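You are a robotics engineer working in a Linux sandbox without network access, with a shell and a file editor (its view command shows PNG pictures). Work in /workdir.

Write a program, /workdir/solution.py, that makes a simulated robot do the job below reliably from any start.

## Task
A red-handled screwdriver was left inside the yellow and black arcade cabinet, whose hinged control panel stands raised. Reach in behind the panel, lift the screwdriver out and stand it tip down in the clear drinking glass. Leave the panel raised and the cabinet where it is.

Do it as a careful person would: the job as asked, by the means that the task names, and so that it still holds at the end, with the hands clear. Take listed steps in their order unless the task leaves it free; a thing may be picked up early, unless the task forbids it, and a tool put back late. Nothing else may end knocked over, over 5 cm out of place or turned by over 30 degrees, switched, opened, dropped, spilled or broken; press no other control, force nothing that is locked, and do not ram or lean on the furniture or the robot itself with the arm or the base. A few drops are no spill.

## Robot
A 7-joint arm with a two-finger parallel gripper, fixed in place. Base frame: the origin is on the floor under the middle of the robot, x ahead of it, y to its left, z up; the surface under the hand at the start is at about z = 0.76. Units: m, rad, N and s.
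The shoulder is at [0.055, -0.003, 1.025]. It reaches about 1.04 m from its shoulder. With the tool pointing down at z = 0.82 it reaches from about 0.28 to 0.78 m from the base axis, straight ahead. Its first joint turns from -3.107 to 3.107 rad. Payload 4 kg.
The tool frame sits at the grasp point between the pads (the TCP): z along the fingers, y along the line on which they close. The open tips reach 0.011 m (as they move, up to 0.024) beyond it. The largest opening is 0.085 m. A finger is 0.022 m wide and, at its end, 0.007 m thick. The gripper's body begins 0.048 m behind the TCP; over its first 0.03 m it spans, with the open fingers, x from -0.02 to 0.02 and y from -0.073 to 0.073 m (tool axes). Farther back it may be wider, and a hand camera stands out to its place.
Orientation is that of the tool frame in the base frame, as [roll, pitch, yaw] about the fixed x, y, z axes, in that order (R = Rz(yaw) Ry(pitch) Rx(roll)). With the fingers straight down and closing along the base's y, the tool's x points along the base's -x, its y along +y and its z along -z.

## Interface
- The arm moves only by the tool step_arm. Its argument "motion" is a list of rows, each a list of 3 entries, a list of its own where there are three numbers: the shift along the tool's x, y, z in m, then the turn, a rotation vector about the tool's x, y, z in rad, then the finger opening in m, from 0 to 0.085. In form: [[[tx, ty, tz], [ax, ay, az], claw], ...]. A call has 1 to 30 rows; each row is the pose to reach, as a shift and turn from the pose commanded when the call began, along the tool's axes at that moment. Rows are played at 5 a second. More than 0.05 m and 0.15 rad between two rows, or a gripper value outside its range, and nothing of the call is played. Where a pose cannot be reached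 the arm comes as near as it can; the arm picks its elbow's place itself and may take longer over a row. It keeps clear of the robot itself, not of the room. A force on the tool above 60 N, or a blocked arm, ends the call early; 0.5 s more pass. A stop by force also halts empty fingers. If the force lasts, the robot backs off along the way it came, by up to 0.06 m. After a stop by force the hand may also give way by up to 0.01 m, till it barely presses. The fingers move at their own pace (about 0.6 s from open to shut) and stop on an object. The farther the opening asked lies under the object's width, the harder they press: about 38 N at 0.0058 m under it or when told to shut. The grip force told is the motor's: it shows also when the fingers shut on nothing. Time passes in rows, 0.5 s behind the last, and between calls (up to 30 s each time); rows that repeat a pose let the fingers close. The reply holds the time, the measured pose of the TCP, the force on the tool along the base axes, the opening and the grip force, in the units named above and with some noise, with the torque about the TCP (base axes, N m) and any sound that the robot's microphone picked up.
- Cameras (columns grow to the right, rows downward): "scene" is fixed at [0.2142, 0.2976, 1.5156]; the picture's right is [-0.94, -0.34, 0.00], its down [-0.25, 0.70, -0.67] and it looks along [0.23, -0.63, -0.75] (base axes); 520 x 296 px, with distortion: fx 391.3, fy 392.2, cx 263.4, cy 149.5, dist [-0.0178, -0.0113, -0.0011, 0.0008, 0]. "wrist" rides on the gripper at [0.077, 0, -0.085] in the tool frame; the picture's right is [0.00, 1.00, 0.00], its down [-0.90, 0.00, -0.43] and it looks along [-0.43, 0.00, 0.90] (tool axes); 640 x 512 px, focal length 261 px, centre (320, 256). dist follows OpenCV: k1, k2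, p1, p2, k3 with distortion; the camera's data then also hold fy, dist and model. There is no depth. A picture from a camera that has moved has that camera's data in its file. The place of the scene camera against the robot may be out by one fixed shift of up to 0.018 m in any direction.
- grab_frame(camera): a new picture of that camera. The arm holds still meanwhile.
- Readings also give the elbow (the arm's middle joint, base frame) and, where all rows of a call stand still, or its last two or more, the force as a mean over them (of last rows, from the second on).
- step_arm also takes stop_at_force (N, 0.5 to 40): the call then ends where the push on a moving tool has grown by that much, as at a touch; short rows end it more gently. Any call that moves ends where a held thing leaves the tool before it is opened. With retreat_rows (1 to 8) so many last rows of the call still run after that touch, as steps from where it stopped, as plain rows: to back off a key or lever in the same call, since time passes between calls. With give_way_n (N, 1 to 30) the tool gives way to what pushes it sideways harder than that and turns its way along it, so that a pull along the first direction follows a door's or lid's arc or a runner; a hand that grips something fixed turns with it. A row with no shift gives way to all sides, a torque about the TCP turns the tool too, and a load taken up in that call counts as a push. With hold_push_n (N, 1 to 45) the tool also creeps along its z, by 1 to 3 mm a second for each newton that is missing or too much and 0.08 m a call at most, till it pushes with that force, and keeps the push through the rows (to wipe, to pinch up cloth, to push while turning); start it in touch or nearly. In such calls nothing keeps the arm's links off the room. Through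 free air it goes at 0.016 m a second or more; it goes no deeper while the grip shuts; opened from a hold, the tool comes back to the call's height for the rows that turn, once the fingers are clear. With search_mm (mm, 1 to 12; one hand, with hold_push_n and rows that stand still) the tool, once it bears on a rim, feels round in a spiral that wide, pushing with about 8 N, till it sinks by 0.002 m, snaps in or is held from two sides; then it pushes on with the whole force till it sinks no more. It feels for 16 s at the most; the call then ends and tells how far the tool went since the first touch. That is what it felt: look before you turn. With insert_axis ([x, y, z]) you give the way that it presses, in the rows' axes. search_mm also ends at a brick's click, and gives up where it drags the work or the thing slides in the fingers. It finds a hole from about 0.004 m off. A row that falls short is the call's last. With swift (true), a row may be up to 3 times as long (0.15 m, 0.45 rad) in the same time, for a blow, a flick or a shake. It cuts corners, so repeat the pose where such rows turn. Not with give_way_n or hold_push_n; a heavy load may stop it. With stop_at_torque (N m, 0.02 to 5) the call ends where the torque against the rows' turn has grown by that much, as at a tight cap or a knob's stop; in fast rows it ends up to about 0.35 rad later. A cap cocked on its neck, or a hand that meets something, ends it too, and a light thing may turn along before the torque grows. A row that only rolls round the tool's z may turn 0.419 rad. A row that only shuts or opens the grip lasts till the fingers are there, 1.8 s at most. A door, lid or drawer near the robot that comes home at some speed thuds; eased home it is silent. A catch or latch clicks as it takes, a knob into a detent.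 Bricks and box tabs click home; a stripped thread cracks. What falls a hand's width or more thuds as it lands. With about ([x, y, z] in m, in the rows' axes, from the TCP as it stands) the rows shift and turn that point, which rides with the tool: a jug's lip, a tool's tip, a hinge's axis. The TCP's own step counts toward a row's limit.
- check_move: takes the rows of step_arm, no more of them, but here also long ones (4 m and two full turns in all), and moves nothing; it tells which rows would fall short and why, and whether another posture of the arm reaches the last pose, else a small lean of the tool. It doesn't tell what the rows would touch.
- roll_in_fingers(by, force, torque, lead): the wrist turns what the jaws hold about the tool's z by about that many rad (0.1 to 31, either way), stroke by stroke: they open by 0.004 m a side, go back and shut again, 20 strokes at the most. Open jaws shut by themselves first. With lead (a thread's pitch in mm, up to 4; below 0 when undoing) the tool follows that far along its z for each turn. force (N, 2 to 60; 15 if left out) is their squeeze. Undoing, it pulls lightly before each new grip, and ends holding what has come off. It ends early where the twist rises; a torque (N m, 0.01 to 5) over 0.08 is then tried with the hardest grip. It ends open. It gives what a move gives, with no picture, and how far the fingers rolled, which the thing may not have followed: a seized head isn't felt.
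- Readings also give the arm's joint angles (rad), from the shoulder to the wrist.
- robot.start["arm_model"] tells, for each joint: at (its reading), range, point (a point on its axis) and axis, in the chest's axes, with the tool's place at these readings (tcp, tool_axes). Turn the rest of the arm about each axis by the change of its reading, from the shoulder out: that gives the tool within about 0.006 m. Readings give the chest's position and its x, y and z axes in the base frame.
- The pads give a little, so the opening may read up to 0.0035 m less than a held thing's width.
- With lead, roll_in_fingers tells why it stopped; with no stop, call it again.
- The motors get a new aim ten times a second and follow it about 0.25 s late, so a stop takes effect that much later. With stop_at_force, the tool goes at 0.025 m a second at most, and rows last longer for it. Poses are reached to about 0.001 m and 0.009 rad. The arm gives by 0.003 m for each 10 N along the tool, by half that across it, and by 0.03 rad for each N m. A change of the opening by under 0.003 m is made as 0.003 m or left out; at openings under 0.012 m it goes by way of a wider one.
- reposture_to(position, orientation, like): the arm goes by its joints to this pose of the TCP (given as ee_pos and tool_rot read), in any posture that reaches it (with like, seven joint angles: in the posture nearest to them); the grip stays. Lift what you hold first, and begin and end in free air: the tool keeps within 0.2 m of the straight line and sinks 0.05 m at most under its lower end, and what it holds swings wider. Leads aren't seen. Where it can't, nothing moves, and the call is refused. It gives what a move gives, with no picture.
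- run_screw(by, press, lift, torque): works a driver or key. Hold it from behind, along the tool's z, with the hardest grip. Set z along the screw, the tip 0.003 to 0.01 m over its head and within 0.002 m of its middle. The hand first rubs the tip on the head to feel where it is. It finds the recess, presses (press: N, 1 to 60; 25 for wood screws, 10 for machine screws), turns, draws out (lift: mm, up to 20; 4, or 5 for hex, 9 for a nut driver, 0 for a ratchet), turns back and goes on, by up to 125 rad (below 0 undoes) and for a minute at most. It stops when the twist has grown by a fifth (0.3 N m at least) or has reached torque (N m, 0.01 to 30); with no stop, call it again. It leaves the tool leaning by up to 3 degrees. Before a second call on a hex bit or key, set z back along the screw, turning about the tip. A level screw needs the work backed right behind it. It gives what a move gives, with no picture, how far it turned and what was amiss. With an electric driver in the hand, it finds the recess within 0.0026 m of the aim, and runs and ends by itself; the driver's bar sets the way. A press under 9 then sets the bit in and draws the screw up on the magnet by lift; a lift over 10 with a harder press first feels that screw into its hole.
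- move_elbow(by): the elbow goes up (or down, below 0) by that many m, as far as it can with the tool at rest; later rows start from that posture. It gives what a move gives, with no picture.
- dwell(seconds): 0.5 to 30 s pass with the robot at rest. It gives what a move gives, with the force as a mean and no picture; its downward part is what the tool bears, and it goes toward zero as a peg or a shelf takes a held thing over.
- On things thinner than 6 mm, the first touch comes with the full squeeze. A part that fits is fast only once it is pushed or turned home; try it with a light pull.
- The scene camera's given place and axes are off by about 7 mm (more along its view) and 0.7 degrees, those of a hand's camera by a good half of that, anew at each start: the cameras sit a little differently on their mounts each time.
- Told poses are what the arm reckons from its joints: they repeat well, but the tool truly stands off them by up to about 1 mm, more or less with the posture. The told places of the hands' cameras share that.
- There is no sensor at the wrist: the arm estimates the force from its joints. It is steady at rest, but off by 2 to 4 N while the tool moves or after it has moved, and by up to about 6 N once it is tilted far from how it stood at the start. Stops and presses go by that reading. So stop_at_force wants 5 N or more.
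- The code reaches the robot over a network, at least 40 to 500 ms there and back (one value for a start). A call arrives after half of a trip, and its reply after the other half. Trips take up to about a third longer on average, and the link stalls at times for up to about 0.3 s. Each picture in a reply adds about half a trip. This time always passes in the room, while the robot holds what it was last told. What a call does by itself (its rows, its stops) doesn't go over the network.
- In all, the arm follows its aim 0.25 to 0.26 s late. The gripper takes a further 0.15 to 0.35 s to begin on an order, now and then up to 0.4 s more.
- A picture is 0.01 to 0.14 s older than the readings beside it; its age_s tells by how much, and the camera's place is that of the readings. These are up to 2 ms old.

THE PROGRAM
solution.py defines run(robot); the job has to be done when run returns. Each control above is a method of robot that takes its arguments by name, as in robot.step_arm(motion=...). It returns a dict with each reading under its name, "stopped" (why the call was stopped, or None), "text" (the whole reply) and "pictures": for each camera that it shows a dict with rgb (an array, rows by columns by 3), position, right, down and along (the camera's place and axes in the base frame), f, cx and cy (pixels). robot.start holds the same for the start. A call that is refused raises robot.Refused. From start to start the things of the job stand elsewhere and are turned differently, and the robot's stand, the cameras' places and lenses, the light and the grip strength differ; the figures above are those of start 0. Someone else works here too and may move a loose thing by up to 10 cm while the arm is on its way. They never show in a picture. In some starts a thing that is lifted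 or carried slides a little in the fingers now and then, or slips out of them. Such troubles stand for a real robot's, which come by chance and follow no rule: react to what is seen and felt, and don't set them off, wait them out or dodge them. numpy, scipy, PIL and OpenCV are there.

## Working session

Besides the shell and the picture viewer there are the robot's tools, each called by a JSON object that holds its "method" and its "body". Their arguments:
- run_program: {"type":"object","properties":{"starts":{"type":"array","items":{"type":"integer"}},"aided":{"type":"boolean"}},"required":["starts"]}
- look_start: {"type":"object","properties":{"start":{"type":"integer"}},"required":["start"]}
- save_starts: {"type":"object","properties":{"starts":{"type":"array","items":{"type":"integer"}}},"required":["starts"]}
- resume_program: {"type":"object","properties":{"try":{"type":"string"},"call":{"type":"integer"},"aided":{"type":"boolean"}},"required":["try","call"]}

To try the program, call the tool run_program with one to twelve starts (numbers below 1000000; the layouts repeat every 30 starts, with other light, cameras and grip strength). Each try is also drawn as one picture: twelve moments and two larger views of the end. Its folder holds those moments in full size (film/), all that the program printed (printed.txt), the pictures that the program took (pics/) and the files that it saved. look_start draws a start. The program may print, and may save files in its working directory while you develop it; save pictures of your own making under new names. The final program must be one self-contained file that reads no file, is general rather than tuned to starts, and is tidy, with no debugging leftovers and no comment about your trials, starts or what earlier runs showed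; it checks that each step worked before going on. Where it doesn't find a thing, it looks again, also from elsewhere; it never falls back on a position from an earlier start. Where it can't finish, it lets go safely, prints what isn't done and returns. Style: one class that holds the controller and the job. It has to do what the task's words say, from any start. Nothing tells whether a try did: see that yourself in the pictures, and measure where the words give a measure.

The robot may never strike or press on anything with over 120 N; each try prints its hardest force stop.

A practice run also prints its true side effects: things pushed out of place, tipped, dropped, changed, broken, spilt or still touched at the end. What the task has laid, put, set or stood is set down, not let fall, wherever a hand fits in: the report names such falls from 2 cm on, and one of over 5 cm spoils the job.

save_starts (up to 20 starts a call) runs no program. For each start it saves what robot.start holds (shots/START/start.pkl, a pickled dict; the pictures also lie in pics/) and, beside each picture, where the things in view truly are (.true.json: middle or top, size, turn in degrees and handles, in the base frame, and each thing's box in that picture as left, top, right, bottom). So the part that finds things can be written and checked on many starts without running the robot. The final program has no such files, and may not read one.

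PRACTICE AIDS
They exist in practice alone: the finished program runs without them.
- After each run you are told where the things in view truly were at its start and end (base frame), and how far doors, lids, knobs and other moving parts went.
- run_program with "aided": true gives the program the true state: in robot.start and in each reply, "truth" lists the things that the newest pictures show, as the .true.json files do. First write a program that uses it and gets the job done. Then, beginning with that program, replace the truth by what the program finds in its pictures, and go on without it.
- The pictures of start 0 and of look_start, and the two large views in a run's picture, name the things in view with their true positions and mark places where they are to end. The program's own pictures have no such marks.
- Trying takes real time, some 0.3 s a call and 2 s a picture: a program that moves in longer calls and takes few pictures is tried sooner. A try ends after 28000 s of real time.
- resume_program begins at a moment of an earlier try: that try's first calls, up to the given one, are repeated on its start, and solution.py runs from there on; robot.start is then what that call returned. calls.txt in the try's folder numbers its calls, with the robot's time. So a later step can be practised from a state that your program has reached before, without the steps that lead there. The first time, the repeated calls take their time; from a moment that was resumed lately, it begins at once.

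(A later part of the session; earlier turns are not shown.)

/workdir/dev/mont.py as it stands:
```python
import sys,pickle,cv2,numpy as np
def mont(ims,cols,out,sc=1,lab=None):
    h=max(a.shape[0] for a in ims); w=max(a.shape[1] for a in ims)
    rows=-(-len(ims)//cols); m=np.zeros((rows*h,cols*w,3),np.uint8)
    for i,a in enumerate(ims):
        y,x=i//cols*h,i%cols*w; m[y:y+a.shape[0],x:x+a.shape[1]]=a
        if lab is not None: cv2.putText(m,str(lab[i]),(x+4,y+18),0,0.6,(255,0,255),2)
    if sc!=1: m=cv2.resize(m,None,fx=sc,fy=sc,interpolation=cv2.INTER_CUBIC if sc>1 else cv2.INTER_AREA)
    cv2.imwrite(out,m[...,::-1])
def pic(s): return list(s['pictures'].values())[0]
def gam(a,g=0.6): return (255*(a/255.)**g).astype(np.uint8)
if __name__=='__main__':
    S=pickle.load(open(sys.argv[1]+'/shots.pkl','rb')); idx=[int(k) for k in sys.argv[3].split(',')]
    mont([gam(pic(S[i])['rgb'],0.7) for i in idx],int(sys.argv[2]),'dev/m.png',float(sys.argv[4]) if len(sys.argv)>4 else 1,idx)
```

```bash
cd /workdir && sed -n 330,660p dev/job.py
```

```text
            result = ndimage.map_coordinates(self.field, cells, float, order=1, cval=FAR)
        if self.glass is not None:
            side = norm(points[..., :2] - self.glass, axis=-1) - RIM_RADIUS - 0.001
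            result = np.minimum(result, both(side, points[..., 2] - RIM_HEIGHT))
        return result

    def clearance(self, pose, body):
        return self.distance(body @ pose[1].T + pose[0]).min()

    def travel(self, goal):
        """Swing to a pose by the clearest of several routes. Tell whether it was reached."""
        start = to_polar(self.pose, self.state["joint angles"][6])
        end = to_polar(goal, posture(goal)[2])
        routes = [[start, end]]
        for height in (max(start[2], end[2]), 1.0, 1.06, 1.12):
            for reach in (1.0, 0.5, 0.38):
                up = [np.r_[c[:2], max(c[2], height), c[3:]] for c in (start, end)]
                inward = [np.r_[c[0], min(c[1], reach), c[2:]] for c in up]
                routes.append([start, up[0], *inward, up[1], end])
        body, scale, options = self.body(), np.array([0.6, 1, 1, 0.3, 0.3, 0.3, 0.3]), []
        for route in routes:
            poses = [from_polar(c / scale) for a, b in zip(route, route[1:])
                     for c in span(a * scale, b * scale, 0.03)[1:]] + [goal]
            gaps = np.array([self.clearance(pose, body) for pose in poses])
            options.append((np.sum(np.maximum(0, 0.04 - gaps) ** 2) + 1e-5 * len(poses), gaps.min(), poses))
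        _, gap, poses = min(options, key=lambda option: option[0])
        return gap > min(0.008, self.clearance(self.pose, body)) and self.follow(poses)

    # ----------------------------------------------------------------------------- looking

    def look(self, camera="wrist"):
        """A new picture, with the pose of the tool if the camera rides on it."""
        view = dict(self.robot.grab_frame(camera=camera)["pictures"][camera])
        view["axes"] = np.column_stack([view["right"], view["down"], view["along"]])
        if camera == "wrist":
            view["tool"] = np.array(self.state["ee_pos"]), view["axes"] @ LENS_AXES.T
        return view

    def camera(self, view, mount=None):
        """Place and axes of the camera that took a picture."""
        if "tool" not in view:
            return view["position"], view["axes"]
        mount = self.mount if mount is None else mount
        position, axes = view["tool"]
        return position + axes @ (LENS + mount[:3]), view["axes"] @ turn(mount[3:])

    def project(self, view, points, mount=None):
        place, axes = self.camera(view, mount)
        local = (points - place) @ axes
        return local[..., :2] / np.maximum(local[..., 2:], 1e-4) * view["f"] + [view["cx"] - 0.5, view["cy"] - 0.5]

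    def rays(self, view, pixels):
        local = on_plane((pixels - [view["cx"] - 0.5, view["cy"] - 0.5]) / view["f"], 1.0)
        return unit(local @ self.camera(view)[1].T)

    @staticmethod
    def shown(view, pixels, margin=6):
        """Which pixels lie in the part of a wrist picture that the fingers leave open."""
        return ((pixels > margin) & (pixels < [view["rgb"].shape[1] - margin, FINGER_ROW])).all(axis=-1)

    def look_at(self, target, eye, heading):
        """A picture of the target from near eye, its top toward heading; None if there is no safe place."""
        body = self.body()

        def pose(x):
            axes = attitude(x[3:] + [heading, 0, 0])
            return eye + x[:3] - axes @ LENS, axes

        def misfit(x):
            position, axes = pose(x)
            seen = unit((target - eye - x[:3]) @ axes @ LENS_AXES)
            return np.r_[x / [0.04, 0.04, 0.03, 0.2, 0.6, 0.6], (seen[:2] - [0, -0.3]) / [0.3, 0.12],
                         strain((position, axes)) / 0.001, max(0, 0.04 - self.clearance((position, axes), body)) / 0.003]

        goal = pose(optimize.least_squares(misfit, np.zeros(6), x_scale=0.05, max_nfev=40).x)
        return self.look() if self.clearance(goal, body) > 0.025 and self.travel(goal) else None

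    # ------------------------------------------------------------------------- the cabinet

    def match_paint(self, views):
        """The cabinet pose whose yellow and black paint best matches the pictures."""
        points, normals, yellow = cabinet_paint()
        evidence = []
        for view in views:
            r, g, b = np.moveaxis(view["rgb"].astype(np.float32), 2, 0)
            gold = np.clip((g - b) / (r + 25) / 0.2 - 1, 0, 1) * (g < 1.05 * r) * (g > 0.55 * r)
            black = np.clip((0.5 - view["rgb"].max(axis=2) / np.percentile(view["rgb"], 92)) / 0.15, 0, 1)
            maps = [cv2.GaussianBlur(np.float32(m), (0, 0), 2.5) for m in (gold - 0.25, 0.6 * black * (1 - gold) - gold - 0.2)]
            evidence.append([m[:FINGER_ROW] if "tool" in view else m for m in maps])

        def score(places, heading, every=1):
            total, axes = 0, turn(heading * UP)
            spots = on_plane(places, 0.0)[:, None] + points[::every] @ axes.T
            for view, maps in zip(views, evidence):
                facing = (unit(self.camera(view)[0] - spots) * (normals[::every] @ axes.T)).sum(axis=2)
                weight, pixels = np.clip(2 * facing, 0, 1), np.float32(self.project(view, spots))
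                parts = [(cv2.remap(m, pixels[:, c].copy(), None, cv2.INTER_NEAREST) * weight[:, c]).sum(axis=1)
                         / weight[:, c].sum(axis=1).clip(15 / every) for m, c in zip(maps, (yellow[::every], ~yellow[::every]))]
                total = total + parts[0] + parts[1] + np.minimum(*parts)
            return total

        def best(places, headings, every):
            options = []
            for heading in headings:
                facing = places[places @ level(heading)[:2] > 0]
                if len(facing):
                    scores = score(facing, heading, every)
                    options.append((scores.max(), facing[scores.argmax()], heading))
            return sorted(options, key=lambda option: -option[0])

        grid = MAP[::4, ::4].reshape(-1, 2)
        options = best(grid[abs(norm(grid, axis=1) - 0.72) < 0.28], np.radians(np.arange(-180, 180, 10)), 3)[:8]
        near = np.mgrid[-4:5, -4:5].reshape(2, -1).T
        for step in (0.007, 0.002):
            options = [best(place + step * near, heading + 7 * step * np.arange(-2, 3), 1)[0] for _, place, heading in options]
        _, place, heading = max(options, key=lambda option: option[0])
        return np.r_[place, 0.0, heading]

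    def find_edges(self, view, edges, reach):
        """Search across the cabinet's edges in a picture: model points, found pixels, normals, share found."""
        r, g, b = np.moveaxis(view["rgb"].astype(np.float32), 2, 0)
        gold = (r + g) / 2 - b - 0.7 * abs(r - g)
        model, along, side = np.array([(p, unit(np.subtract(q, o)), s) for o, q, s in edges
                                       for p in span(o, q, 0.006)]).transpose(1, 0, 2)
        points = self.from_cabinet(model)
        pixels = self.project(view, points)
        along, side = (self.project(view, self.from_cabinet(model + 1e-3 * d)) - pixels for d in (along, side))
        along = along / (norm(along, axis=1, keepdims=True) + 1e-9)
        normal = along[:, ::-1] * [1, -1]
        normal *= np.sign((normal * side).sum(axis=1, keepdims=True))
        sight = points[:, None] + unit(self.camera(view)[0] - points)[:, None] * np.arange(0.012, 0.25, 0.003)[:, None]
        visible = self.shown(view, pixels, reach + 3) & (self.distance(sight).min(axis=1) > 0.0003)
        offsets = np.arange(-reach - 1, reach + 1.01, 0.25)
        strips = pixels[:, None] + offsets[:, None] * normal[:, None]
        profile = sum(sample(gold, strips + k * along[:, None]) for k in (-1, 0, 1)) / 3
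        rise = profile[:, 8:] - profile[:, :-8]
        peak, top = rise.argmax(axis=1), rise.max(axis=1)
        weight = np.maximum(rise - 0.6 * top[:, None], 1e-9) * (abs(np.arange(rise.shape[1]) - peak[:, None]) < 8)
        found = visible & (top > 25) & (peak > 0) & (peak < rise.shape[1] - 1)
        pixels += (weight @ offsets[4:-4] / weight.sum(axis=1))[:, None] * normal
        return model[found], pixels[found], normal[found], found.sum() / max(visible.sum(), 10)

    def fit_cabinet(self, views, reaches):
        """Fit the cabinet's pose and the wrist camera's mount to the edges. Tell whether they match."""
        for reach in reaches:
            edges = [self.find_edges(view, PANEL_EDGES + BODY_EDGES, reach) for view in views]

            def errors(x):
                return np.concatenate([
                    ((self.project(view, self.from_cabinet(model, x[:4]), x[4:]) - pixels) * normal).sum(axis=1)
                    for view, (model, pixels, normal, _) in zip(views, edges)])

            def misfit(x):
                return np.r_[errors(x) / 2, x[2] / 0.002, x[4:7] / 0.005, x[7:] / 0.01]

            x = optimize.least_squares(misfit, np.r_[self.cabinet, self.mount], loss="soft_l1", f_scale=reach / 12,
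                                       x_scale=0.001, max_nfev=30).x
            self.cabinet, self.mount = x[:4], x[4:]
        return np.sum(abs(errors(x)) < 1) > 50 * len(views) and np.median(abs(errors(x))) < 0.5

    def go_to_lookout(self, bearing):
        """Draw the hand in and up, with its camera looking outward."""
        axes = attitude([bearing, 0, 0.7])
        return self.travel((SHOULDER + 0.4 * level(bearing) + 0.21 * UP - axes @ LENS, axes))

    def find_cabinet(self):
        """Find the cabinet from afar, then measure it from above with the camera turned several ways."""
        polar = to_polar(self.pose, self.state["joint angles"][6])
        self.travel(from_polar(np.r_[polar[0], min(polar[1], 0.38), max(polar[2], 1.1), polar[3:]]))
        bearing = azimuth(self.match_paint([self.look("scene")])[:3] - SHOULDER)
        lookouts = []
        for aside in (0, 0.8, -0.8, 1.6, -1.6):
            if not self.go_to_lookout(np.clip(bearing + aside, -1.8, 1.6)):
                continue
            lookouts.append(self.look())
            self.cabinet = self.match_paint(lookouts + [self.look("scene")])
            if any(self.fit_cabinet([view], (8, 4)) for view in lookouts[-1:]) and self.survey_cabinet():
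                return
            self.mount[:] = 0
        raise RuntimeError("the cabinet was not found")

    def survey_cabinet(self):
        views = []
        for aside, eye in ((0, (0, 0.06, 1.15)), (1.3, (0.03, 0.02, 1.12)), (0, (0.05, 0.03, 1.1)), (-1.3, (0.04, 0.08, 1.09))):
            target = self.from_cabinet([0.06, 0.04, 0.85])
            view = self.look_at(target, self.from_cabinet(eye), azimuth(target - SHOULDER) + aside)
            if view:
                views.append(view)
                if not self.fit_cabinet(views, (12, 6, 3)):
                    return False
        return len(views) > 2 and self.fit_cabinet(views, (2.5,))

    # --------------------------------------------------------------- the glass and the table

    def see_glass(self, view):
        """The middle of the glass's rim, a thin dark ring at a known height; None if it doesn't show."""
        grey = cv2.GaussianBlur(view["rgb"].astype(np.float32).mean(axis=2), (0, 0), 0.6) + 10
        lines = np.clip(1 - grey / cv2.morphologyEx(grey, cv2.MORPH_CLOSE, np.ones((7, 7))), 0, 0.15)
        lines[FINGER_ROW:] = 0
        step = 0.002
        plane = np.stack(np.mgrid[-0.45:0.45:step, -0.45:0.45:step], axis=-1) + self.camera(view)[0][:2]
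        off = abs(norm(np.mgrid[-25:26, -25:26], axis=0) * step - RIM_RADIUS)
        ring, beside = off < 0.0015, (off > 0.004) & (off < 0.009)
        votes = cv2.filter2D(sample(lines, self.project(view, on_plane(plane, RIM_HEIGHT))), -1, ring / ring.sum() - beside / beside.sum())
        peaks = np.flatnonzero(votes == ndimage.maximum_filter(votes, 9))
        spokes = np.array([level(a)[:2] for a in np.arange(72) * np.pi / 36])
        radii = RIM_RADIUS + np.arange(-24, 25) * 0.00025
        best = 0.5, None
        for middle in plane.reshape(-1, 2)[peaks[np.argsort(-votes.flat[peaks])[:6]]]:
            for _ in range(2):
                pixels = self.project(view, on_plane(middle + spokes[:, None] * radii[:, None], RIM_HEIGHT))
                profile = sample(grey, pixels) + 1
                dip = 1 - profile[:, 12:-12] / np.minimum(profile[:, :-24], profile[:, 24:])
                seen = self.shown(view, pixels).all(axis=1) & (dip.max(axis=1) > 0.06)
                rim = middle + spokes * radii[12:-12][dip.argmax(axis=1), None]
                if seen.any():
                    middle = optimize.least_squares(lambda c: norm(rim[seen] - c, axis=1) - RIM_RADIUS, middle,
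                                                    loss="cauchy", f_scale=0.0006, x_scale=0.001).x
            share = np.mean(seen & (abs(norm(rim - middle, axis=1) - RIM_RADIUS) < 0.001))
            if share > best[0]:
                best = share, middle
        return best[1]

    def note_table(self, view):
        """Mark where a picture shows the bare white table."""
        pixels = self.project(view, on_plane(MAP, TABLE))
        shown = self.shown(view, pixels)
        rgb = np.stack([sample(cv2.blur(view["rgb"][..., k], (3, 3)), pixels[shown]) for k in range(3)], axis=1) + 1.0
        bright = rgb.mean(axis=1)
        self.bare[shown] |= (bright > 0.7 * np.percentile(bright, 85)) & (np.ptp(rgb, axis=1) < 0.22 * bright)

    def look_down(self, place, height):
        eye = on_plane(place, height)
        return self.look_at(on_plane(place, TABLE + 0.05), eye, azimuth(eye - SHOULDER))

    def search_places(self):
        """Places on the table in front of the cabinet, the nearest to it first."""
        front = self.cabinet[:3] - SHOULDER
        for reach in (max(0.38, norm(front[:2]) - 0.22), 0.38, 0.6):
            for aside in (0.1, 0.7, -0.5):
                yield (SHOULDER + reach * level(min(azimuth(front) + aside, 1.75)))[:2]

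    def find_glass(self):
        """Find the glass, and confirm it in a closer picture."""
        for place in ([] if self.glass is None else [self.glass]) + list(self.search_places()):
            for height in (1.17, 1.11):
                view = self.look_down(place, height)
                found = self.see_glass(view) if view else None
                if view:
                    self.note_table(view)
                if found is None:
                    break
                if norm(found - place) < 0.008:
                    self.glass = found
                    return
                place = found
        raise RuntimeError("the glass was not found")

    # --------------------------------------------------------------- seeing the screwdriver

    def red_outlines(self, view):
        """The outlines of the red patches in a picture, as rays from the camera."""
        rgb = cv2.resize(cv2.GaussianBlur(view["rgb"].astype(np.float32), (0, 0), 0.6), None, fx=2, fy=2)
        red = rgb[..., 0] - rgb[..., 1:].max(axis=2)
        disc = [cv2.getStructuringElement(cv2.MORPH_ELLIPSE, (size, size)) for size in (5, 7, 9)]
        core = np.uint8((red > 0.4 * rgb[..., 0]) & (red > 32))
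        red = cv2.morphologyEx(red, cv2.MORPH_CLOSE, disc[1])
        mask = cv2.dilate(core, disc[1]) * (red > 0.5 * cv2.dilate(red, disc[2]))
        mask = cv2.morphologyEx(cv2.morphologyEx(mask, cv2.MORPH_CLOSE, disc[2]), cv2.MORPH_OPEN, disc[2])
        return [self.rays(view, (contour[::len(contour) // 80, 0] - 0.5) / 2)
                for contour in cv2.findContours(mask, cv2.RETR_EXTERNAL, cv2.CHAIN_APPROX_NONE)[0] if len(contour) > 100]

    def fit_driver(self, view, rays, guess, prior):
        """Fit the handle to an outline, with prior(driver) as further misfits. Gives a merit and the driver."""
        place, middle = self.camera(view)[0], guess[0] + 0.04 * guess[1]
        across = triad(guess[1], middle - place)[:, 1:]
        depths = (rays @ (middle - place))[:, None] + np.arange(-0.05, 0.05, 0.0008)
        points = place + depths[..., None] * rays[:, None]
        pixel = norm(middle - place) / view["f"]

        def driver(x):
            axis = unit(guess[1] + across @ x[3:] / 0.04)
            return middle + x[:3] - 0.04 * axis, axis

        def errors(x):
            return (driver_distance(points, driver(x), RED_FROM, RED_TO).min(axis=1) + SHRINK * pixel) / max(pixel, 0.0006)

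        x = np.zeros(5)
        for soft in (4.0, 0.8):
            x = optimize.least_squares(lambda y: np.r_[soft * np.arctan(errors(y) / soft), prior(driver(y))], x,
                                       x_scale=0.001, max_nfev=20, xtol=1e-3).x
        rear, axis = driver(x)
        nearest = points[np.arange(len(rays)), driver_distance(points, (rear, axis)).argmin(axis=1)]
        matched = abs(errors(x)) < 1.0
        covered = np.ptp((nearest[matched] - rear) @ axis) / RED_TO if matched.any() else 0.0
        return matched.mean() * min(1.0, covered / 0.8), (rear, axis)

    def see_driver(self, view):
        """The screwdriver lying in the cabinet or on the table; None if it doesn't show."""
        place, best = self.camera(view)[0], (0.55, None)
        for rays in self.red_outlines(view):
            if rays[:, 2].max() > -0.3:
                continue
            for floor in (CABINET_FLOOR + self.cabinet[2], TABLE):
                height = floor + radius(BELLY)
                outline = place + rays * ((height - place[2]) / rays[:, 2:])
                u, v, _ = self.in_cabinet(outline.mean(axis=0))
                if 0 < u < 0.22 and abs(v) < 0.17:
                    break
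            middle = outline.mean(axis=0)
            axes = np.linalg.svd(outline - middle, full_matrices=False)[2]
            length, width, _ = np.ptp(outline @ axes.T, axis=0)
            if not (0.04 < length < 0.11 and 0.014 < width < 0.045):
                continue

            def lying(driver):
                return [(driver[0][2] + BELLY * driver[1][2] - height) / 0.001, (driver[1][2] + SLOPE) / 0.02]

            for axis in (axes[0], -axes[0]):
                axis = unit(axis - SLOPE * UP)
                best = max(best, self.fit_driver(view, rays, (middle - 0.037 * axis, axis), lying), key=lambda b: b[0])
        return best[1]

    def see_near(self, view, expected, slack):
        """The screwdriver about where it is expected, lying or not; None if it doesn't show there."""
        rear, axis = expected
        toward = unit(rear + 0.04 * axis - self.camera(view)[0])

        def prior(driver):
            return np.r_[driver[0] - rear, driver[0] - rear + LENGTH * (driver[1] - axis)] / slack
```

```bash
cd /workdir && sed -n 660,952p dev/job.py; cat dev/tail.py; cat dev/mk.sh; cat dev/v.py
```

```text
        fits = [self.fit_driver(view, rays, expected, prior) for rays in self.red_outlines(view)
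                if unit(rays.mean(axis=0)) @ toward > 0.93]
        return max([(0.5, None)] + fits, key=lambda fit: fit[0])[1]

    def find_driver(self, likely):
        """Look for the screwdriver where it is likely to be, then in the cabinet, then over the table."""
        places = [(p[:2], 1.06) for p in likely]
        places += [(self.from_cabinet([0.06, v, 0])[:2], 1.1) for v in (0.04, -0.05, 0.11)]
        for place, height in places + [(p, 1.17) for p in self.search_places()]:
            view = self.look_down(place, height)
            driver = self.see_driver(view) if view else None
            if driver:
                return driver
        raise RuntimeError("the screwdriver was not found")

    # ------------------------------------------------------------------------------ grasping

    @staticmethod
    def grasp_pose(driver, hold, angles, gap):
        """Pose and opening for a grasp at that place, turned by (skew, roll, pitch), the tips just off the floor."""
        rear, axis = driver
        axes = attitude(np.add(angles, [azimuth(axis), 0, 0]))
        s = np.linspace(0, LENGTH, 68)
        local, r = np.outer(s - hold, axis @ axes), radius(s)
        between = abs(local[:, 0]) < PAD + r * abs(axis @ axes[:, 1])
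        low, high = (local[:, 1] - r)[between].min(), (local[:, 1] + r)[between].max()
        claw = min(high - low + 2 * gap, WIDEST)
        middle = rear + hold * axis + axes[:, 1] * (low + high) / 2
        lowest = min(finger_tip(w) * axes[2, 2] - PAD * abs(axes[2, 0]) - (w / 2 + 0.007) * abs(axes[2, 1])
                     for w in (claw, 2 * radius(hold)))
        floor = rear[2] + BELLY * axis[2] - radius(BELLY)
        advance = (floor + 0.0015 - lowest - middle[2]) / axes[2, 2]
        return (middle + advance * axes[:, 2], axes), claw, finger_tip(0) + advance

    def plan_grasp(self, driver):
        """The best hold, its angles and its gap; the end of the handle if there is room."""
        def cost(angles, hold, gap):
            pose, claw, depth = self.grasp_pose(driver, hold, angles, gap)
            room = min(self.clearance(pose, self.body(claw)), 0.015)
            awkward = 0.002 * abs(np.sin(angles[0])) + 0.002 * abs(angles[1]) + 0.001 * abs(angles[2] - 0.7)
            return HOLDS[hold] + awkward + strain(pose) + 2 * max(0, 0.004 - depth) - room

        options = []
        for hold, gap, flip in [(HANDLE_HOLD, 0.009, 0)] + [(h, 0.0045, f) for f in (0, np.pi) for h in HOLDS]:
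            bounds = [(flip - 0.56, flip + 0.56), (-0.35, 0.35), (-0.6, 0.75)]
            fit = optimize.differential_evolution(cost, bounds, (hold, gap), maxiter=30, popsize=10, seed=0, polish=False)
            options.append((fit.fun, hold, fit.x, gap))
            if fit.fun < -0.01:
                break
        return min(options, key=lambda option: option[0])[1:]

    def way_out(self, start, angles, body, top, driver=None):
        """Poses from a grasp upward, bent to keep the body clear of everything, the driver included if given."""
        heights = start[2] + np.r_[np.arange(8) * 0.005, np.arange(0.04, top - start[2], 0.01)]
        scale, rises = np.array([1000, 1000, 100, 100, 100]), 1000 * np.diff(heights)[:, None]
        first = np.r_[start[:2], angles] * scale

        def distance(points):
            others = self.distance(points)
            return 1000 * (others if driver is None else np.minimum(others, 3 * driver_distance(points, driver)))

        def unpack(y):
            x = np.vstack([first, y.reshape(-1, 5)])
            return x, np.column_stack([x[:, :2] / 1000, heights]), attitude(x[:, 2:] / 100)

        def cost(y):
            x, places, axes = unpack(y)
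            levers = body @ axes.transpose(0, 2, 1)
            crowding = np.exp(-distance(levers + places[:, None]) / 0.7)
            total = crowding.sum(axis=1)
            nearness = 10 * total ** (0.7 / 4)
            i, k = np.nonzero(crowding > 1e-3 * total[:, None])
            close = levers[i, k] + places[i]
            push = np.column_stack([distance(close - e) - distance(close + e) for e in 0.0005 * np.eye(3)]) / 0.001
            push *= (crowding[i, k] * nearness[i] / total[i] / 4)[:, None]
            arm = places - WRIST * axes[:, :, 2] - SHOULDER
            stretch = 1000 * np.maximum(norm(arm, axis=1) - REACH, 0)
            force = 100 * stretch[:, None] * unit(arm)
            torque = np.cross(-WRIST * axes[:, :, 2], force)
            np.add.at(force, i, push)
            np.add.at(torque, i, np.cross(levers[i, k], push))
            ahead = np.array([level(a) for a in x[:, 2] / 100])
            gradient = np.column_stack([force[:, :2], torque[:, 2], (torque * ahead).sum(axis=1),
                                        (torque * axes[:, :, 1]).sum(axis=1)]) / scale
            slant = np.diff(x, axis=0) / rises
            gradient[1:] += 0.3 * slant
            gradient[:-1] -= 0.3 * slant
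            return nearness.sum() + 0.05 * stretch @ stretch + 0.15 * np.sum(slant ** 2 * rises), gradient[1:].ravel()

        fit = optimize.minimize(cost, np.tile(first, len(rises)), jac=True, method="L-BFGS-B",
                                options={"maxiter": 60, "ftol": 1e-4})
        return list(zip(*unpack(fit.x)[1:]))

    def holding(self):
        """Whether the screwdriver is still between the fingers."""
        if self.held is not None and self.state["opening"] < 0.0012:
            self.held = None
        return self.held is not None

    def pick_up(self, driver):
        """Grasp the screwdriver and lift it clear. Gives where it was seen instead if it lay elsewhere."""
        hold, angles, gap = self.plan_grasp(driver)
        (position, axes), claw, _ = self.grasp_pose(driver, hold, angles, gap)
        angles = angles + [azimuth(driver[1]), 0, 0]
        top = 1.04 if self.distance(position + np.outer(span(0, 0.2, 0.02), UP)).min() < FAR else position[2] + 0.14
        way = self.way_out(position, angles, self.body(claw), top, driver)
        if min(self.clearance(pose, self.body(claw)) for pose in way) < 0.002:
            raise RuntimeError("there is no room to grasp the screwdriver")
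        self.set_claw(claw)
        if not self.travel(way[-1]):
            return None
        if not self.follow(way[:11:-1], guard=8):
            return self.back_out(way)
        seen = self.see_driver(self.look())
        if seen is None or max(norm((seen[0] - driver[0] + s * (seen[1] - driver[1]))[:2]) for s in (0, RED_TO)) > 0.002:
            self.back_out(way)
            return seen
        if not self.follow(way[11:2:-1], guard=8) or not self.follow(way[2::-1], guard=8):
            if self.pose[0][2] > position[2] + 0.004:
                return self.back_out(way)
        self.set_claw(0.0)
        if abs(self.state["opening"] - 2 * radius(hold)) > 0.006 or self.state["opening"] < 0.0012:
            self.set_claw(claw)
            return self.back_out(way)
        position, axes = self.measured_pose()
        axis = unit(driver[1] @ axes * [1, 0, 1])
        self.held = (driver[0] + hold * driver[1] - position) @ axes * [1, 0, 1] - hold * axis, axis
        self.follow(self.way_out(way[0][0], angles, self.body(), top)[1:], guard=10)
        return None

    def back_out(self, way):
        self.follow([pose for pose in way if pose[0][2] > self.pose[0][2]], guard=15)

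    def check_hold(self, view):
        """Measure how the screwdriver sits in the fingers."""
        position, axes = view["tool"]
        seen = self.see_near(view, (position + axes @ self.held[0], axes @ self.held[1]), 0.005)
        if seen:
            self.held = (seen[0] - position) @ axes, seen[1] @ axes
        return seen is not None

    # ------------------------------------------------------------------------- laying it down

    def plan_lay_down(self):
        """A pose that lays the held screwdriver on bare table, where its handle can be taken; None if none."""
        labels, _ = ndimage.label(ndimage.binary_opening(self.bare, iterations=3))
        around = labels[(norm(MAP - self.glass, axis=2) < 0.15) & (labels > 0)]
        if not around.size:
            return None
        room = ndimage.distance_transform_edt(labels == np.bincount(around).argmax()) * MAP_STEP
        body, (rear, axis) = self.body(), self.held
        flat = triad(unit(level(0) - SLOPE * UP), -UP) @ triad(axis, UP).T
        height = TABLE + 0.0005 - (body @ flat[2]).min()
        places = MAP[::4, ::4][room[::4, ::4] > 0.04]
        headings = np.arange(24) * np.pi / 12
        costs = []
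        for heading in headings:
            stations = places[:, None] + np.outer(span(-HANDLE_HOLD, LENGTH - HANDLE_HOLD, 0.03), level(heading)[:2])
            margin = np.minimum(sample(room.T, (stations + 1) / MAP_STEP), norm(stations - self.glass, axis=2) - 0.07).min(axis=1)
            costs.append(0.1 * norm(places - self.pose[0][:2], axis=1) - np.minimum(margin, 0.1) + (margin < 0.03))
        best = 0.5, None
        for h, p in zip(*np.unravel_index(np.argsort(costs, axis=None), np.shape(costs))):
            if costs[h][p] >= best[0]:
                break
            axes = turn(headings[h] * UP) @ flat
            pose = on_plane(places[p] - (axes @ (rear + HANDLE_HOLD * axis))[:2], height), axes
            regrasp = on_plane(places[p], TABLE + 0.025), attitude([headings[h], 0, 0.7])
            cost = costs[h][p] + 10 * sum(strain(raised(q, by)) for q in (pose, regrasp) for by in (0, 0.14))
            if cost < best[0]:
                cost += 5 * sum(max(0, 0.05 - self.clearance(q, body)) for q in (pose, regrasp))
                best = min(best, (cost, pose), key=lambda option: option[0])
        return best[1]

    def lay_down(self):
        """Lay the held screwdriver on the table, and give the place."""
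        places = self.search_places()
        for _ in range(6):
            pose = self.plan_lay_down()
            if pose is None:
                view = self.look_down(next(places), 1.17)
                if view:
                    self.note_table(view)
                continue
            arrived = self.travel(raised(pose, 0.2))
            if not self.holding():
                return self.pose[0]
            view, before = self.look(), self.held
            glass = self.see_glass(view)
            self.glass = self.glass if glass is None else glass
            self.check_hold(view)
            slid = norm(driver_points(self.held) - driver_points(before), axis=1).max() > 0.008
            if not arrived or slid or self.clearance(pose, self.body()) < 0.02:
                continue
            if self.follow([raised(pose, 0.025)]):
                self.follow([pose], guard=6)
            place = self.pose[0]
            if self.holding():
                self.set_claw(self.state["opening"] + 0.022)
            self.held = None
            self.follow([raised(self.pose, 0.1)])
            return place
        raise RuntimeError("no place was reached to lay the screwdriver down")

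    # ----------------------------------------------------------------- standing it in the glass

    def plan_insertion(self):
        """Poses over and in the glass, the tip on the bottom and the handle next to the rim; None if none fits."""
        rear, axis = self.held
        hand, best = hand_points(45), (1.0, None)
        for bearing in np.arange(36) * np.pi / 18:
            lean = level(bearing)
            pointing = -np.cos(0.42) * UP - np.sin(0.42) * lean
            axes = triad(pointing, lean) @ triad(axis, UP).T
            inside = on_plane(self.glass, GLASS_BOTTOM) - 0.014 * lean - axes @ (rear + LENGTH * axis), axes
            over = inside[0] + 0.014 * lean + 0.11 * UP, axes
            if self.clearance(inside, hand) > 0.006:
                cost = strain(inside) + strain(over) + 0.002 * abs(posture(inside)[2])
                cost += max(0, 0.04 - self.clearance(over, hand)) + max(0, 0.04 - self.clearance(inside, hand[hand[:, 2] < -0.06]))
                best = min(best, (cost, (over, inside)), key=lambda option: option[0])
        return best[1]

    def stand_in_glass(self):
        """Lower the screwdriver into the glass and let go. Gives how it was left there, or None."""
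        for _ in range(5):
            plan = self.plan_insertion()
            if plan is None:
                return None
            over, inside = plan
            arrived = self.travel(over)
            if not self.holding():
                return None
            view = self.look()
            glass = self.see_glass(view)
            if glass is None:
                self.find_glass()
                continue
            self.glass = glass
            if not self.check_hold(view):
                return None
            plan = self.plan_insertion()
            if not arrived or plan is None or norm(plan[0][0] - over[0]) > 0.02:
                continue
            over, inside = plan
            self.follow([over, inside], guard=6)
            if not self.holding():
                return None
            if self.pose[0][2] > inside[0][2] + 0.012:
                self.follow([over], guard=15)
                continue
            position, axes = self.pose
            left = position + axes @ self.held[0], axes @ self.held[1]
            self.set_claw(0.045)
            self.held = None
            self.follow([raised(self.pose, 0.08)], guard=10)
            return left
        return None

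    def stands_in_glass(self, expected):
        """Whether a new picture shows the screwdriver tip down in the glass."""
        seen = self.see_near(self.look(), expected, 0.01)
        if seen is None:
            return False
        tip = seen[0] + LENGTH * seen[1]
        return seen[1][2] < -0.7 and norm(tip[:2] - self.glass) < RIM_RADIUS and tip[2] < GLASS_BOTTOM + 0.025

    # ------------------------------------------------------------------------------- the job

    def move_driver(self):
        driver, likely = None, []
        for _ in range(10):
            driver = self.pick_up(driver or self.find_driver(likely))
            if not self.holding():
                continue
            left = self.stand_in_glass()
            if left and self.stands_in_glass(left):
                return
            likely = [self.lay_down() if self.holding() else self.pose[0]]
        raise RuntimeError("the screwdriver could not be brought into the glass")

    def run(self):
        try:
            self.set_claw(0.04)
            self.find_cabinet()
            self.find_glass()
            self.move_driver()
            print("The screwdriver stands tip down in the glass.")
        except (RuntimeError, self.robot.Refused) as problem:
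            print(f"Not done: {problem}.")


def run(robot):
    ScrewdriverJob(robot).run()


# ---- development only
import pickle, time, traceback
np.set_printoptions(precision=4, suppress=True, linewidth=220)
def _fmt(x):
    if isinstance(x, dict): return 'V%d' % x.get('n', -1)
    if isinstance(x, list) and len(x) > 4: return '[%d]' % len(x)
    if isinstance(x, (tuple, list)): return '(' + ','.join(_fmt(a) for a in x) + ')'
    if isinstance(x, np.ndarray): return 'R' if x.shape == (3, 3) else ('A' if x.size > 10 else '[' + ' '.join('%.4f' % a for a in x.ravel()) + ']')
    return '%.4f' % x if isinstance(x, float) else str(x)
class _Robot:
    def __init__(s, r, log): s.r = r; s.log = log; s.start = r.start; s.Refused = r.Refused; s.n = 0; s.truth = None
    def __getattr__(s, name):
        def call(**kw):
            out = getattr(s.r, name)(**kw); s.n += 1; s.truth = out.get('truth')
            if name == 'step_arm':
                s.log('    #%d t%.1f' % (s.n, out['t']), len(kw['motion']), kw.get('stop_at_force', ''), out['ee_pos'], 'F', out['ft_force'], 'w', out['opening'], 'q', np.round(out['joint angles'], 2).tolist(), 'e', np.round(out['elbow'], 2).tolist())
                if out['stopped'] or 'reach' in out['text']: s.log('!! STOP', out['stopped'], '|', out['text'][:260].replace('\n', ' '))
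            return out
        return call
class Debug(ScrewdriverJob):
    def __init__(s, robot):
        s.f = open('log.txt', 'w'); s.views = []
        super().__init__(_Robot(robot, s.log))
    def log(s, *a): print(*a, file=s.f, flush=True)
    def look(s, camera='wrist'):
        v = super().look(camera); v['n'] = len(s.views); t = s.robot.truth
        t = {} if t is None else {a['name']: a for a in (t if isinstance(t, list) else t['things'])}
        v['dbg'] = dict(cabinet=s.cabinet, mount=s.mount.copy(), glass=s.glass, held=s.held, opening=s.state['opening'], truth=t, call=s.robot.n); s.views.append(v)
        d = t.get('red nut driver'); s.log('  look V%d' % v['n'], camera, '#%d' % s.robot.n, d and (d['centre'], d['tilt']), t.get('rinsing glass', {}).get('centre', ''))
        return v
def _wrap(name):
    def f(s, *a, **k):
        t = time.time(); r = getattr(ScrewdriverJob, name)(s, *a, **k); extra = ''
        if name == 'fit_cabinet': extra = _fmt(s.cabinet) + _fmt(s.mount)
        if name in ('check_hold', 'pick_up'): extra = 'held ' + _fmt(s.held)
        if name in ('see_driver', 'see_near') and r: extra = 'centre ' + _fmt(r[0] + 0.067 * r[1])
        if name == 'way_out': extra = 'gaps ' + str([round(1000 * float(s.clearance(p, a[2])), 1) for p in r[:16:2]])
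        if name != 'travel' or not r: s.log(name, _fmt(a) if name not in ('way_out',) else '', '->', _fmt(r), extra, '%.1fs' % (time.time() - t))
        return r
    setattr(Debug, name, f)
for _n in 'match_paint fit_cabinet see_glass see_driver see_near plan_grasp way_out pick_up check_hold plan_lay_down lay_down plan_insertion stand_in_glass stands_in_glass travel back_out'.split():
    if hasattr(ScrewdriverJob, _n): _wrap(_n)
def run(robot):
    j = Debug(robot)
    try: j.run()
    finally: pickle.dump(j.views, open('views.pkl', 'wb')); np.save('bare.npy', np.packbits(j.bare))
cd /workdir; cat dev/job.py dev/tail.py > solution.py; python -c "import solution"
import sys,time,pickle,glob; sys.path.insert(0,'dev')
from job import *
from mont import mont,gam
np.set_printoptions(precision=4,suppress=True,linewidth=200)
class Fake:
    start=pickle.load(open('shots/0/start.pkl','rb'))
J=ScrewdriverJob(Fake)
def load(run): return pickle.load(open(glob.glob(f'runs/{int(run):03d}_*/views.pkl')[0],'rb'))
def use(v):
    d=v['dbg']; J.cabinet=d['cabinet']; J.mount=d['mount'].copy(); J.glass=d['glass']; J.held=d['held']
def draw(v):
    use(v); a=gam(v['rgb'],0.8).copy()
    if 'tool' in v:
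        dot=lambda q,c:cv2.circle(a,tuple(np.round(q).clip(-99,999).astype(int).tolist()),0,c,-1)
        for r in J.red_outlines(v):
            for q in J.project(v,J.camera(v)[0]+r): dot(q,(0,255,0))
        if J.held is not None:
            p,R=v['tool']; D=(p+R@J.held[0],R@J.held[1]); side=unit(np.cross(D[1],D[0]-J.camera(v)[0]))
            for s in np.arange(0,.134,.002):
                for k in (1,-1): dot(J.project(v,D[0]+s*D[1]+k*side*radius(s)),(0,200,255))
    return a
if __name__=='__main__':
    L=[a.split(':') for a in sys.argv[3:]]; C={r:load(r) for r,_ in L}
    mont([draw(C[r][int(i)]) for r,i in L],int(sys.argv[1]),'dev/m.png',float(sys.argv[2]),sys.argv[3:])
```

```bash
cd /workdir && for s in 27 25; do echo == $s; grep -v '^    #' runs/010_start$s/log.txt | cut -c1-260; done
```

```text
== 27
  look V0 scene #4 ([0.775, 0.442, 0.793], 87) [0.549, 0.307, 0.806]
match_paint ((V0)) -> [0.8350 0.3560 0.0000 1.2987]  5.3s
  look V1 wrist #7 ([0.775, 0.442, 0.793], 87) [0.549, 0.307, 0.806]
  look V2 scene #8 ([0.775, 0.442, 0.793], 87) [0.549, 0.307, 0.806]
match_paint ((V1,V2)) -> [0.8180 0.3510 0.0000 1.2703]  7.7s
fit_cabinet ((V1),(8,4)) -> True [0.8243 0.3574 -0.0002 1.3239][0.0011 0.0000 -0.0014 0.0139 -0.0020 0.0005] 0.0s
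  look V3 wrist #10 ([0.775, 0.442, 0.793], 87) [0.549, 0.307, 0.806]
fit_cabinet ((V3),(12,6,3)) -> False [-1.7375 0.9877 0.0000 1.2987][-0.0000 -0.0000 0.0000 0.0000 0.0000 -0.0000] 0.1s
  look V4 wrist #12 ([0.775, 0.442, 0.793], 87) 
  look V5 scene #13 ([0.775, 0.442, 0.793], 87) 
match_paint ((V1,V4,V5)) -> [0.8200 0.3520 0.0000 1.2707]  8.4s
fit_cabinet ((V4),(8,4)) -> False [0.7543 0.3650 -0.0002 1.2993][0.0007 -0.0000 -0.0008 -0.0016 0.0033 -0.0006] 0.0s
  look V6 wrist #16 ([0.775, 0.442, 0.793], 87) 
  look V7 scene #17 ([0.775, 0.442, 0.793], 87) 
match_paint ((V1,V4,V6,V7)) -> [0.8180 0.3500 0.0000 1.2707]  14.3s
fit_cabinet ((V6),(8,4)) -> False [0.8180 0.3500 0.0000 1.2707][0.0000 0.0000 0.0000 0.0000 0.0000 0.0000] 0.0s
  look V8 wrist #20 ([0.775, 0.442, 0.793], 87) 
  look V9 scene #21 ([0.775, 0.442, 0.793], 87) 
match_paint ([5]) -> [0.8180 0.3500 0.0000 1.2707]  13.9s
fit_cabinet ((V8),(8,4)) -> False [0.8180 0.3500 0.0000 1.2707][0.0000 0.0000 0.0000 0.0000 0.0000 0.0000] 0.0s
  look V10 wrist #25 ([0.775, 0.442, 0.793], 87) 
  look V11 scene #26 ([0.775, 0.442, 0.793], 87) 
match_paint ([6]) -> [0.8180 0.3500 0.0000 1.2707]  14.7s
fit_cabinet ((V10),(8,4)) -> False [0.8180 0.3500 0.0000 1.2707][0.0000 0.0000 0.0000 0.0000 0.0000 0.0000] 0.0s
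== 25
  look V0 scene #4 ([0.186, 0.711, 0.793], 87) [0.018, 0.365, 0.806]
match_paint ((V0)) -> [0.2430 0.6710 0.0000 2.0804]  4.0s
  look V1 wrist #6 ([0.186, 0.711, 0.793], 87) [0.018, 0.365, 0.806]
  look V2 scene #7 ([0.186, 0.711, 0.793], 87) [0.018, 0.365, 0.806]
match_paint ((V1,V2)) -> [0.2490 0.6710 0.0000 2.0944]  8.2s
fit_cabinet ((V1),(8,4)) -> True [0.2469 0.6693 -0.0000 2.0925][0.0001 -0.0000 -0.0001 0.0068 -0.0001 0.0000] 0.0s
  look V3 wrist #9 ([0.186, 0.711, 0.793], 87) [0.018, 0.365, 0.806]
fit_cabinet ((V3),(12,6,3)) -> True [0.2474 0.6687 0.0002 2.0927][-0.0003 0.0001 0.0015 0.0067 0.0029 0.0001] 0.0s
  look V4 wrist #11 ([0.186, 0.711, 0.793], 87) [0.018, 0.365, 0.806]
fit_cabinet ((V3,V4),(12,6,3)) -> True [0.2486 0.6660 0.0001 2.0939][-0.0024 0.0020 0.0004 0.0055 0.0022 -0.0008] 0.1s
  look V5 wrist #13 ([0.186, 0.711, 0.793], 87) [0.018, 0.365, 0.806]
fit_cabinet ((V3,V4,V5),(12,6,3)) -> True [0.2486 0.6664 -0.0029 2.0923][-0.0034 0.0021 0.0037 0.0075 0.0017 0.0015] 0.2s
  look V6 wrist #15 ([0.186, 0.711, 0.793], 87) [0.018, 0.365, 0.806]
fit_cabinet ((V3,V4,V5,V6),(12,6,3)) -> True [0.2489 0.6664 -0.0031 2.1019][-0.0035 0.0018 0.0035 0.0059 0.0055 -0.0072] 0.1s
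fit_cabinet ((V3,V4,V5,V6),(2.5000)) -> True [0.2489 0.6664 -0.0031 2.1017][-0.0036 0.0018 0.0035 0.0060 0.0055 -0.0071] 0.0s
  look V7 wrist #17 ([0.186, 0.711, 0.793], 87) [0.018, 0.365, 0.806]
see_glass (V7) -> [0.0200 0.3649]  0.1s
  look V8 wrist #19 ([0.186, 0.711, 0.793], 87) [0.018, 0.365, 0.806]
see_glass (V8) -> None  0.1s
  look V9 wrist #21 ([0.186, 0.711, 0.793], 87) [0.018, 0.365, 0.806]
see_glass (V9) -> [0.0167 0.3665]  0.1s
  look V10 wrist #23 ([0.186, 0.711, 0.793], 87) [0.018, 0.365, 0.806]
see_glass (V10) -> None  0.2s
  look V11 wrist #25 ([0.186, 0.711, 0.793], 87) [0.018, 0.365, 0.806]
see_glass (V11) -> None  0.2s
  look V12 wrist #27 ([0.186, 0.711, 0.793], 87) [0.018, 0.365, 0.806]
see_glass (V12) -> [0.0193 0.3647]  0.1s
  look V13 wrist #29 ([0.186, 0.711, 0.793], 87) [0.018, 0.365, 0.806]
see_glass (V13) -> None  0.2s
  look V14 wrist #31 ([0.186, 0.711, 0.793], 87) [0.018, 0.365, 0.806]
see_glass (V14) -> [0.0164 0.3662]  0.2s
  look V15 wrist #33 ([0.186, 0.711, 0.793], 87) [0.018, 0.365, 0.806]
see_glass (V15) -> None  0.2s
  look V16 wrist #35 ([0.186, 0.711, 0.793], 87) [0.018, 0.365, 0.806]
see_glass (V16) -> None  0.2s
  look V17 wrist #37 ([0.186, 0.711, 0.793], 87) [0.018, 0.365, 0.806]
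see_glass (V17) -> None  0.1s
  look V18 wrist #39 ([0.186, 0.711, 0.793], 87) [0.018, 0.365, 0.806]
see_glass (V18) -> None  0.1s
  look V19 wrist #41 ([0.186, 0.711, 0.793], 87) 
see_glass (V19) -> None  0.1s
```

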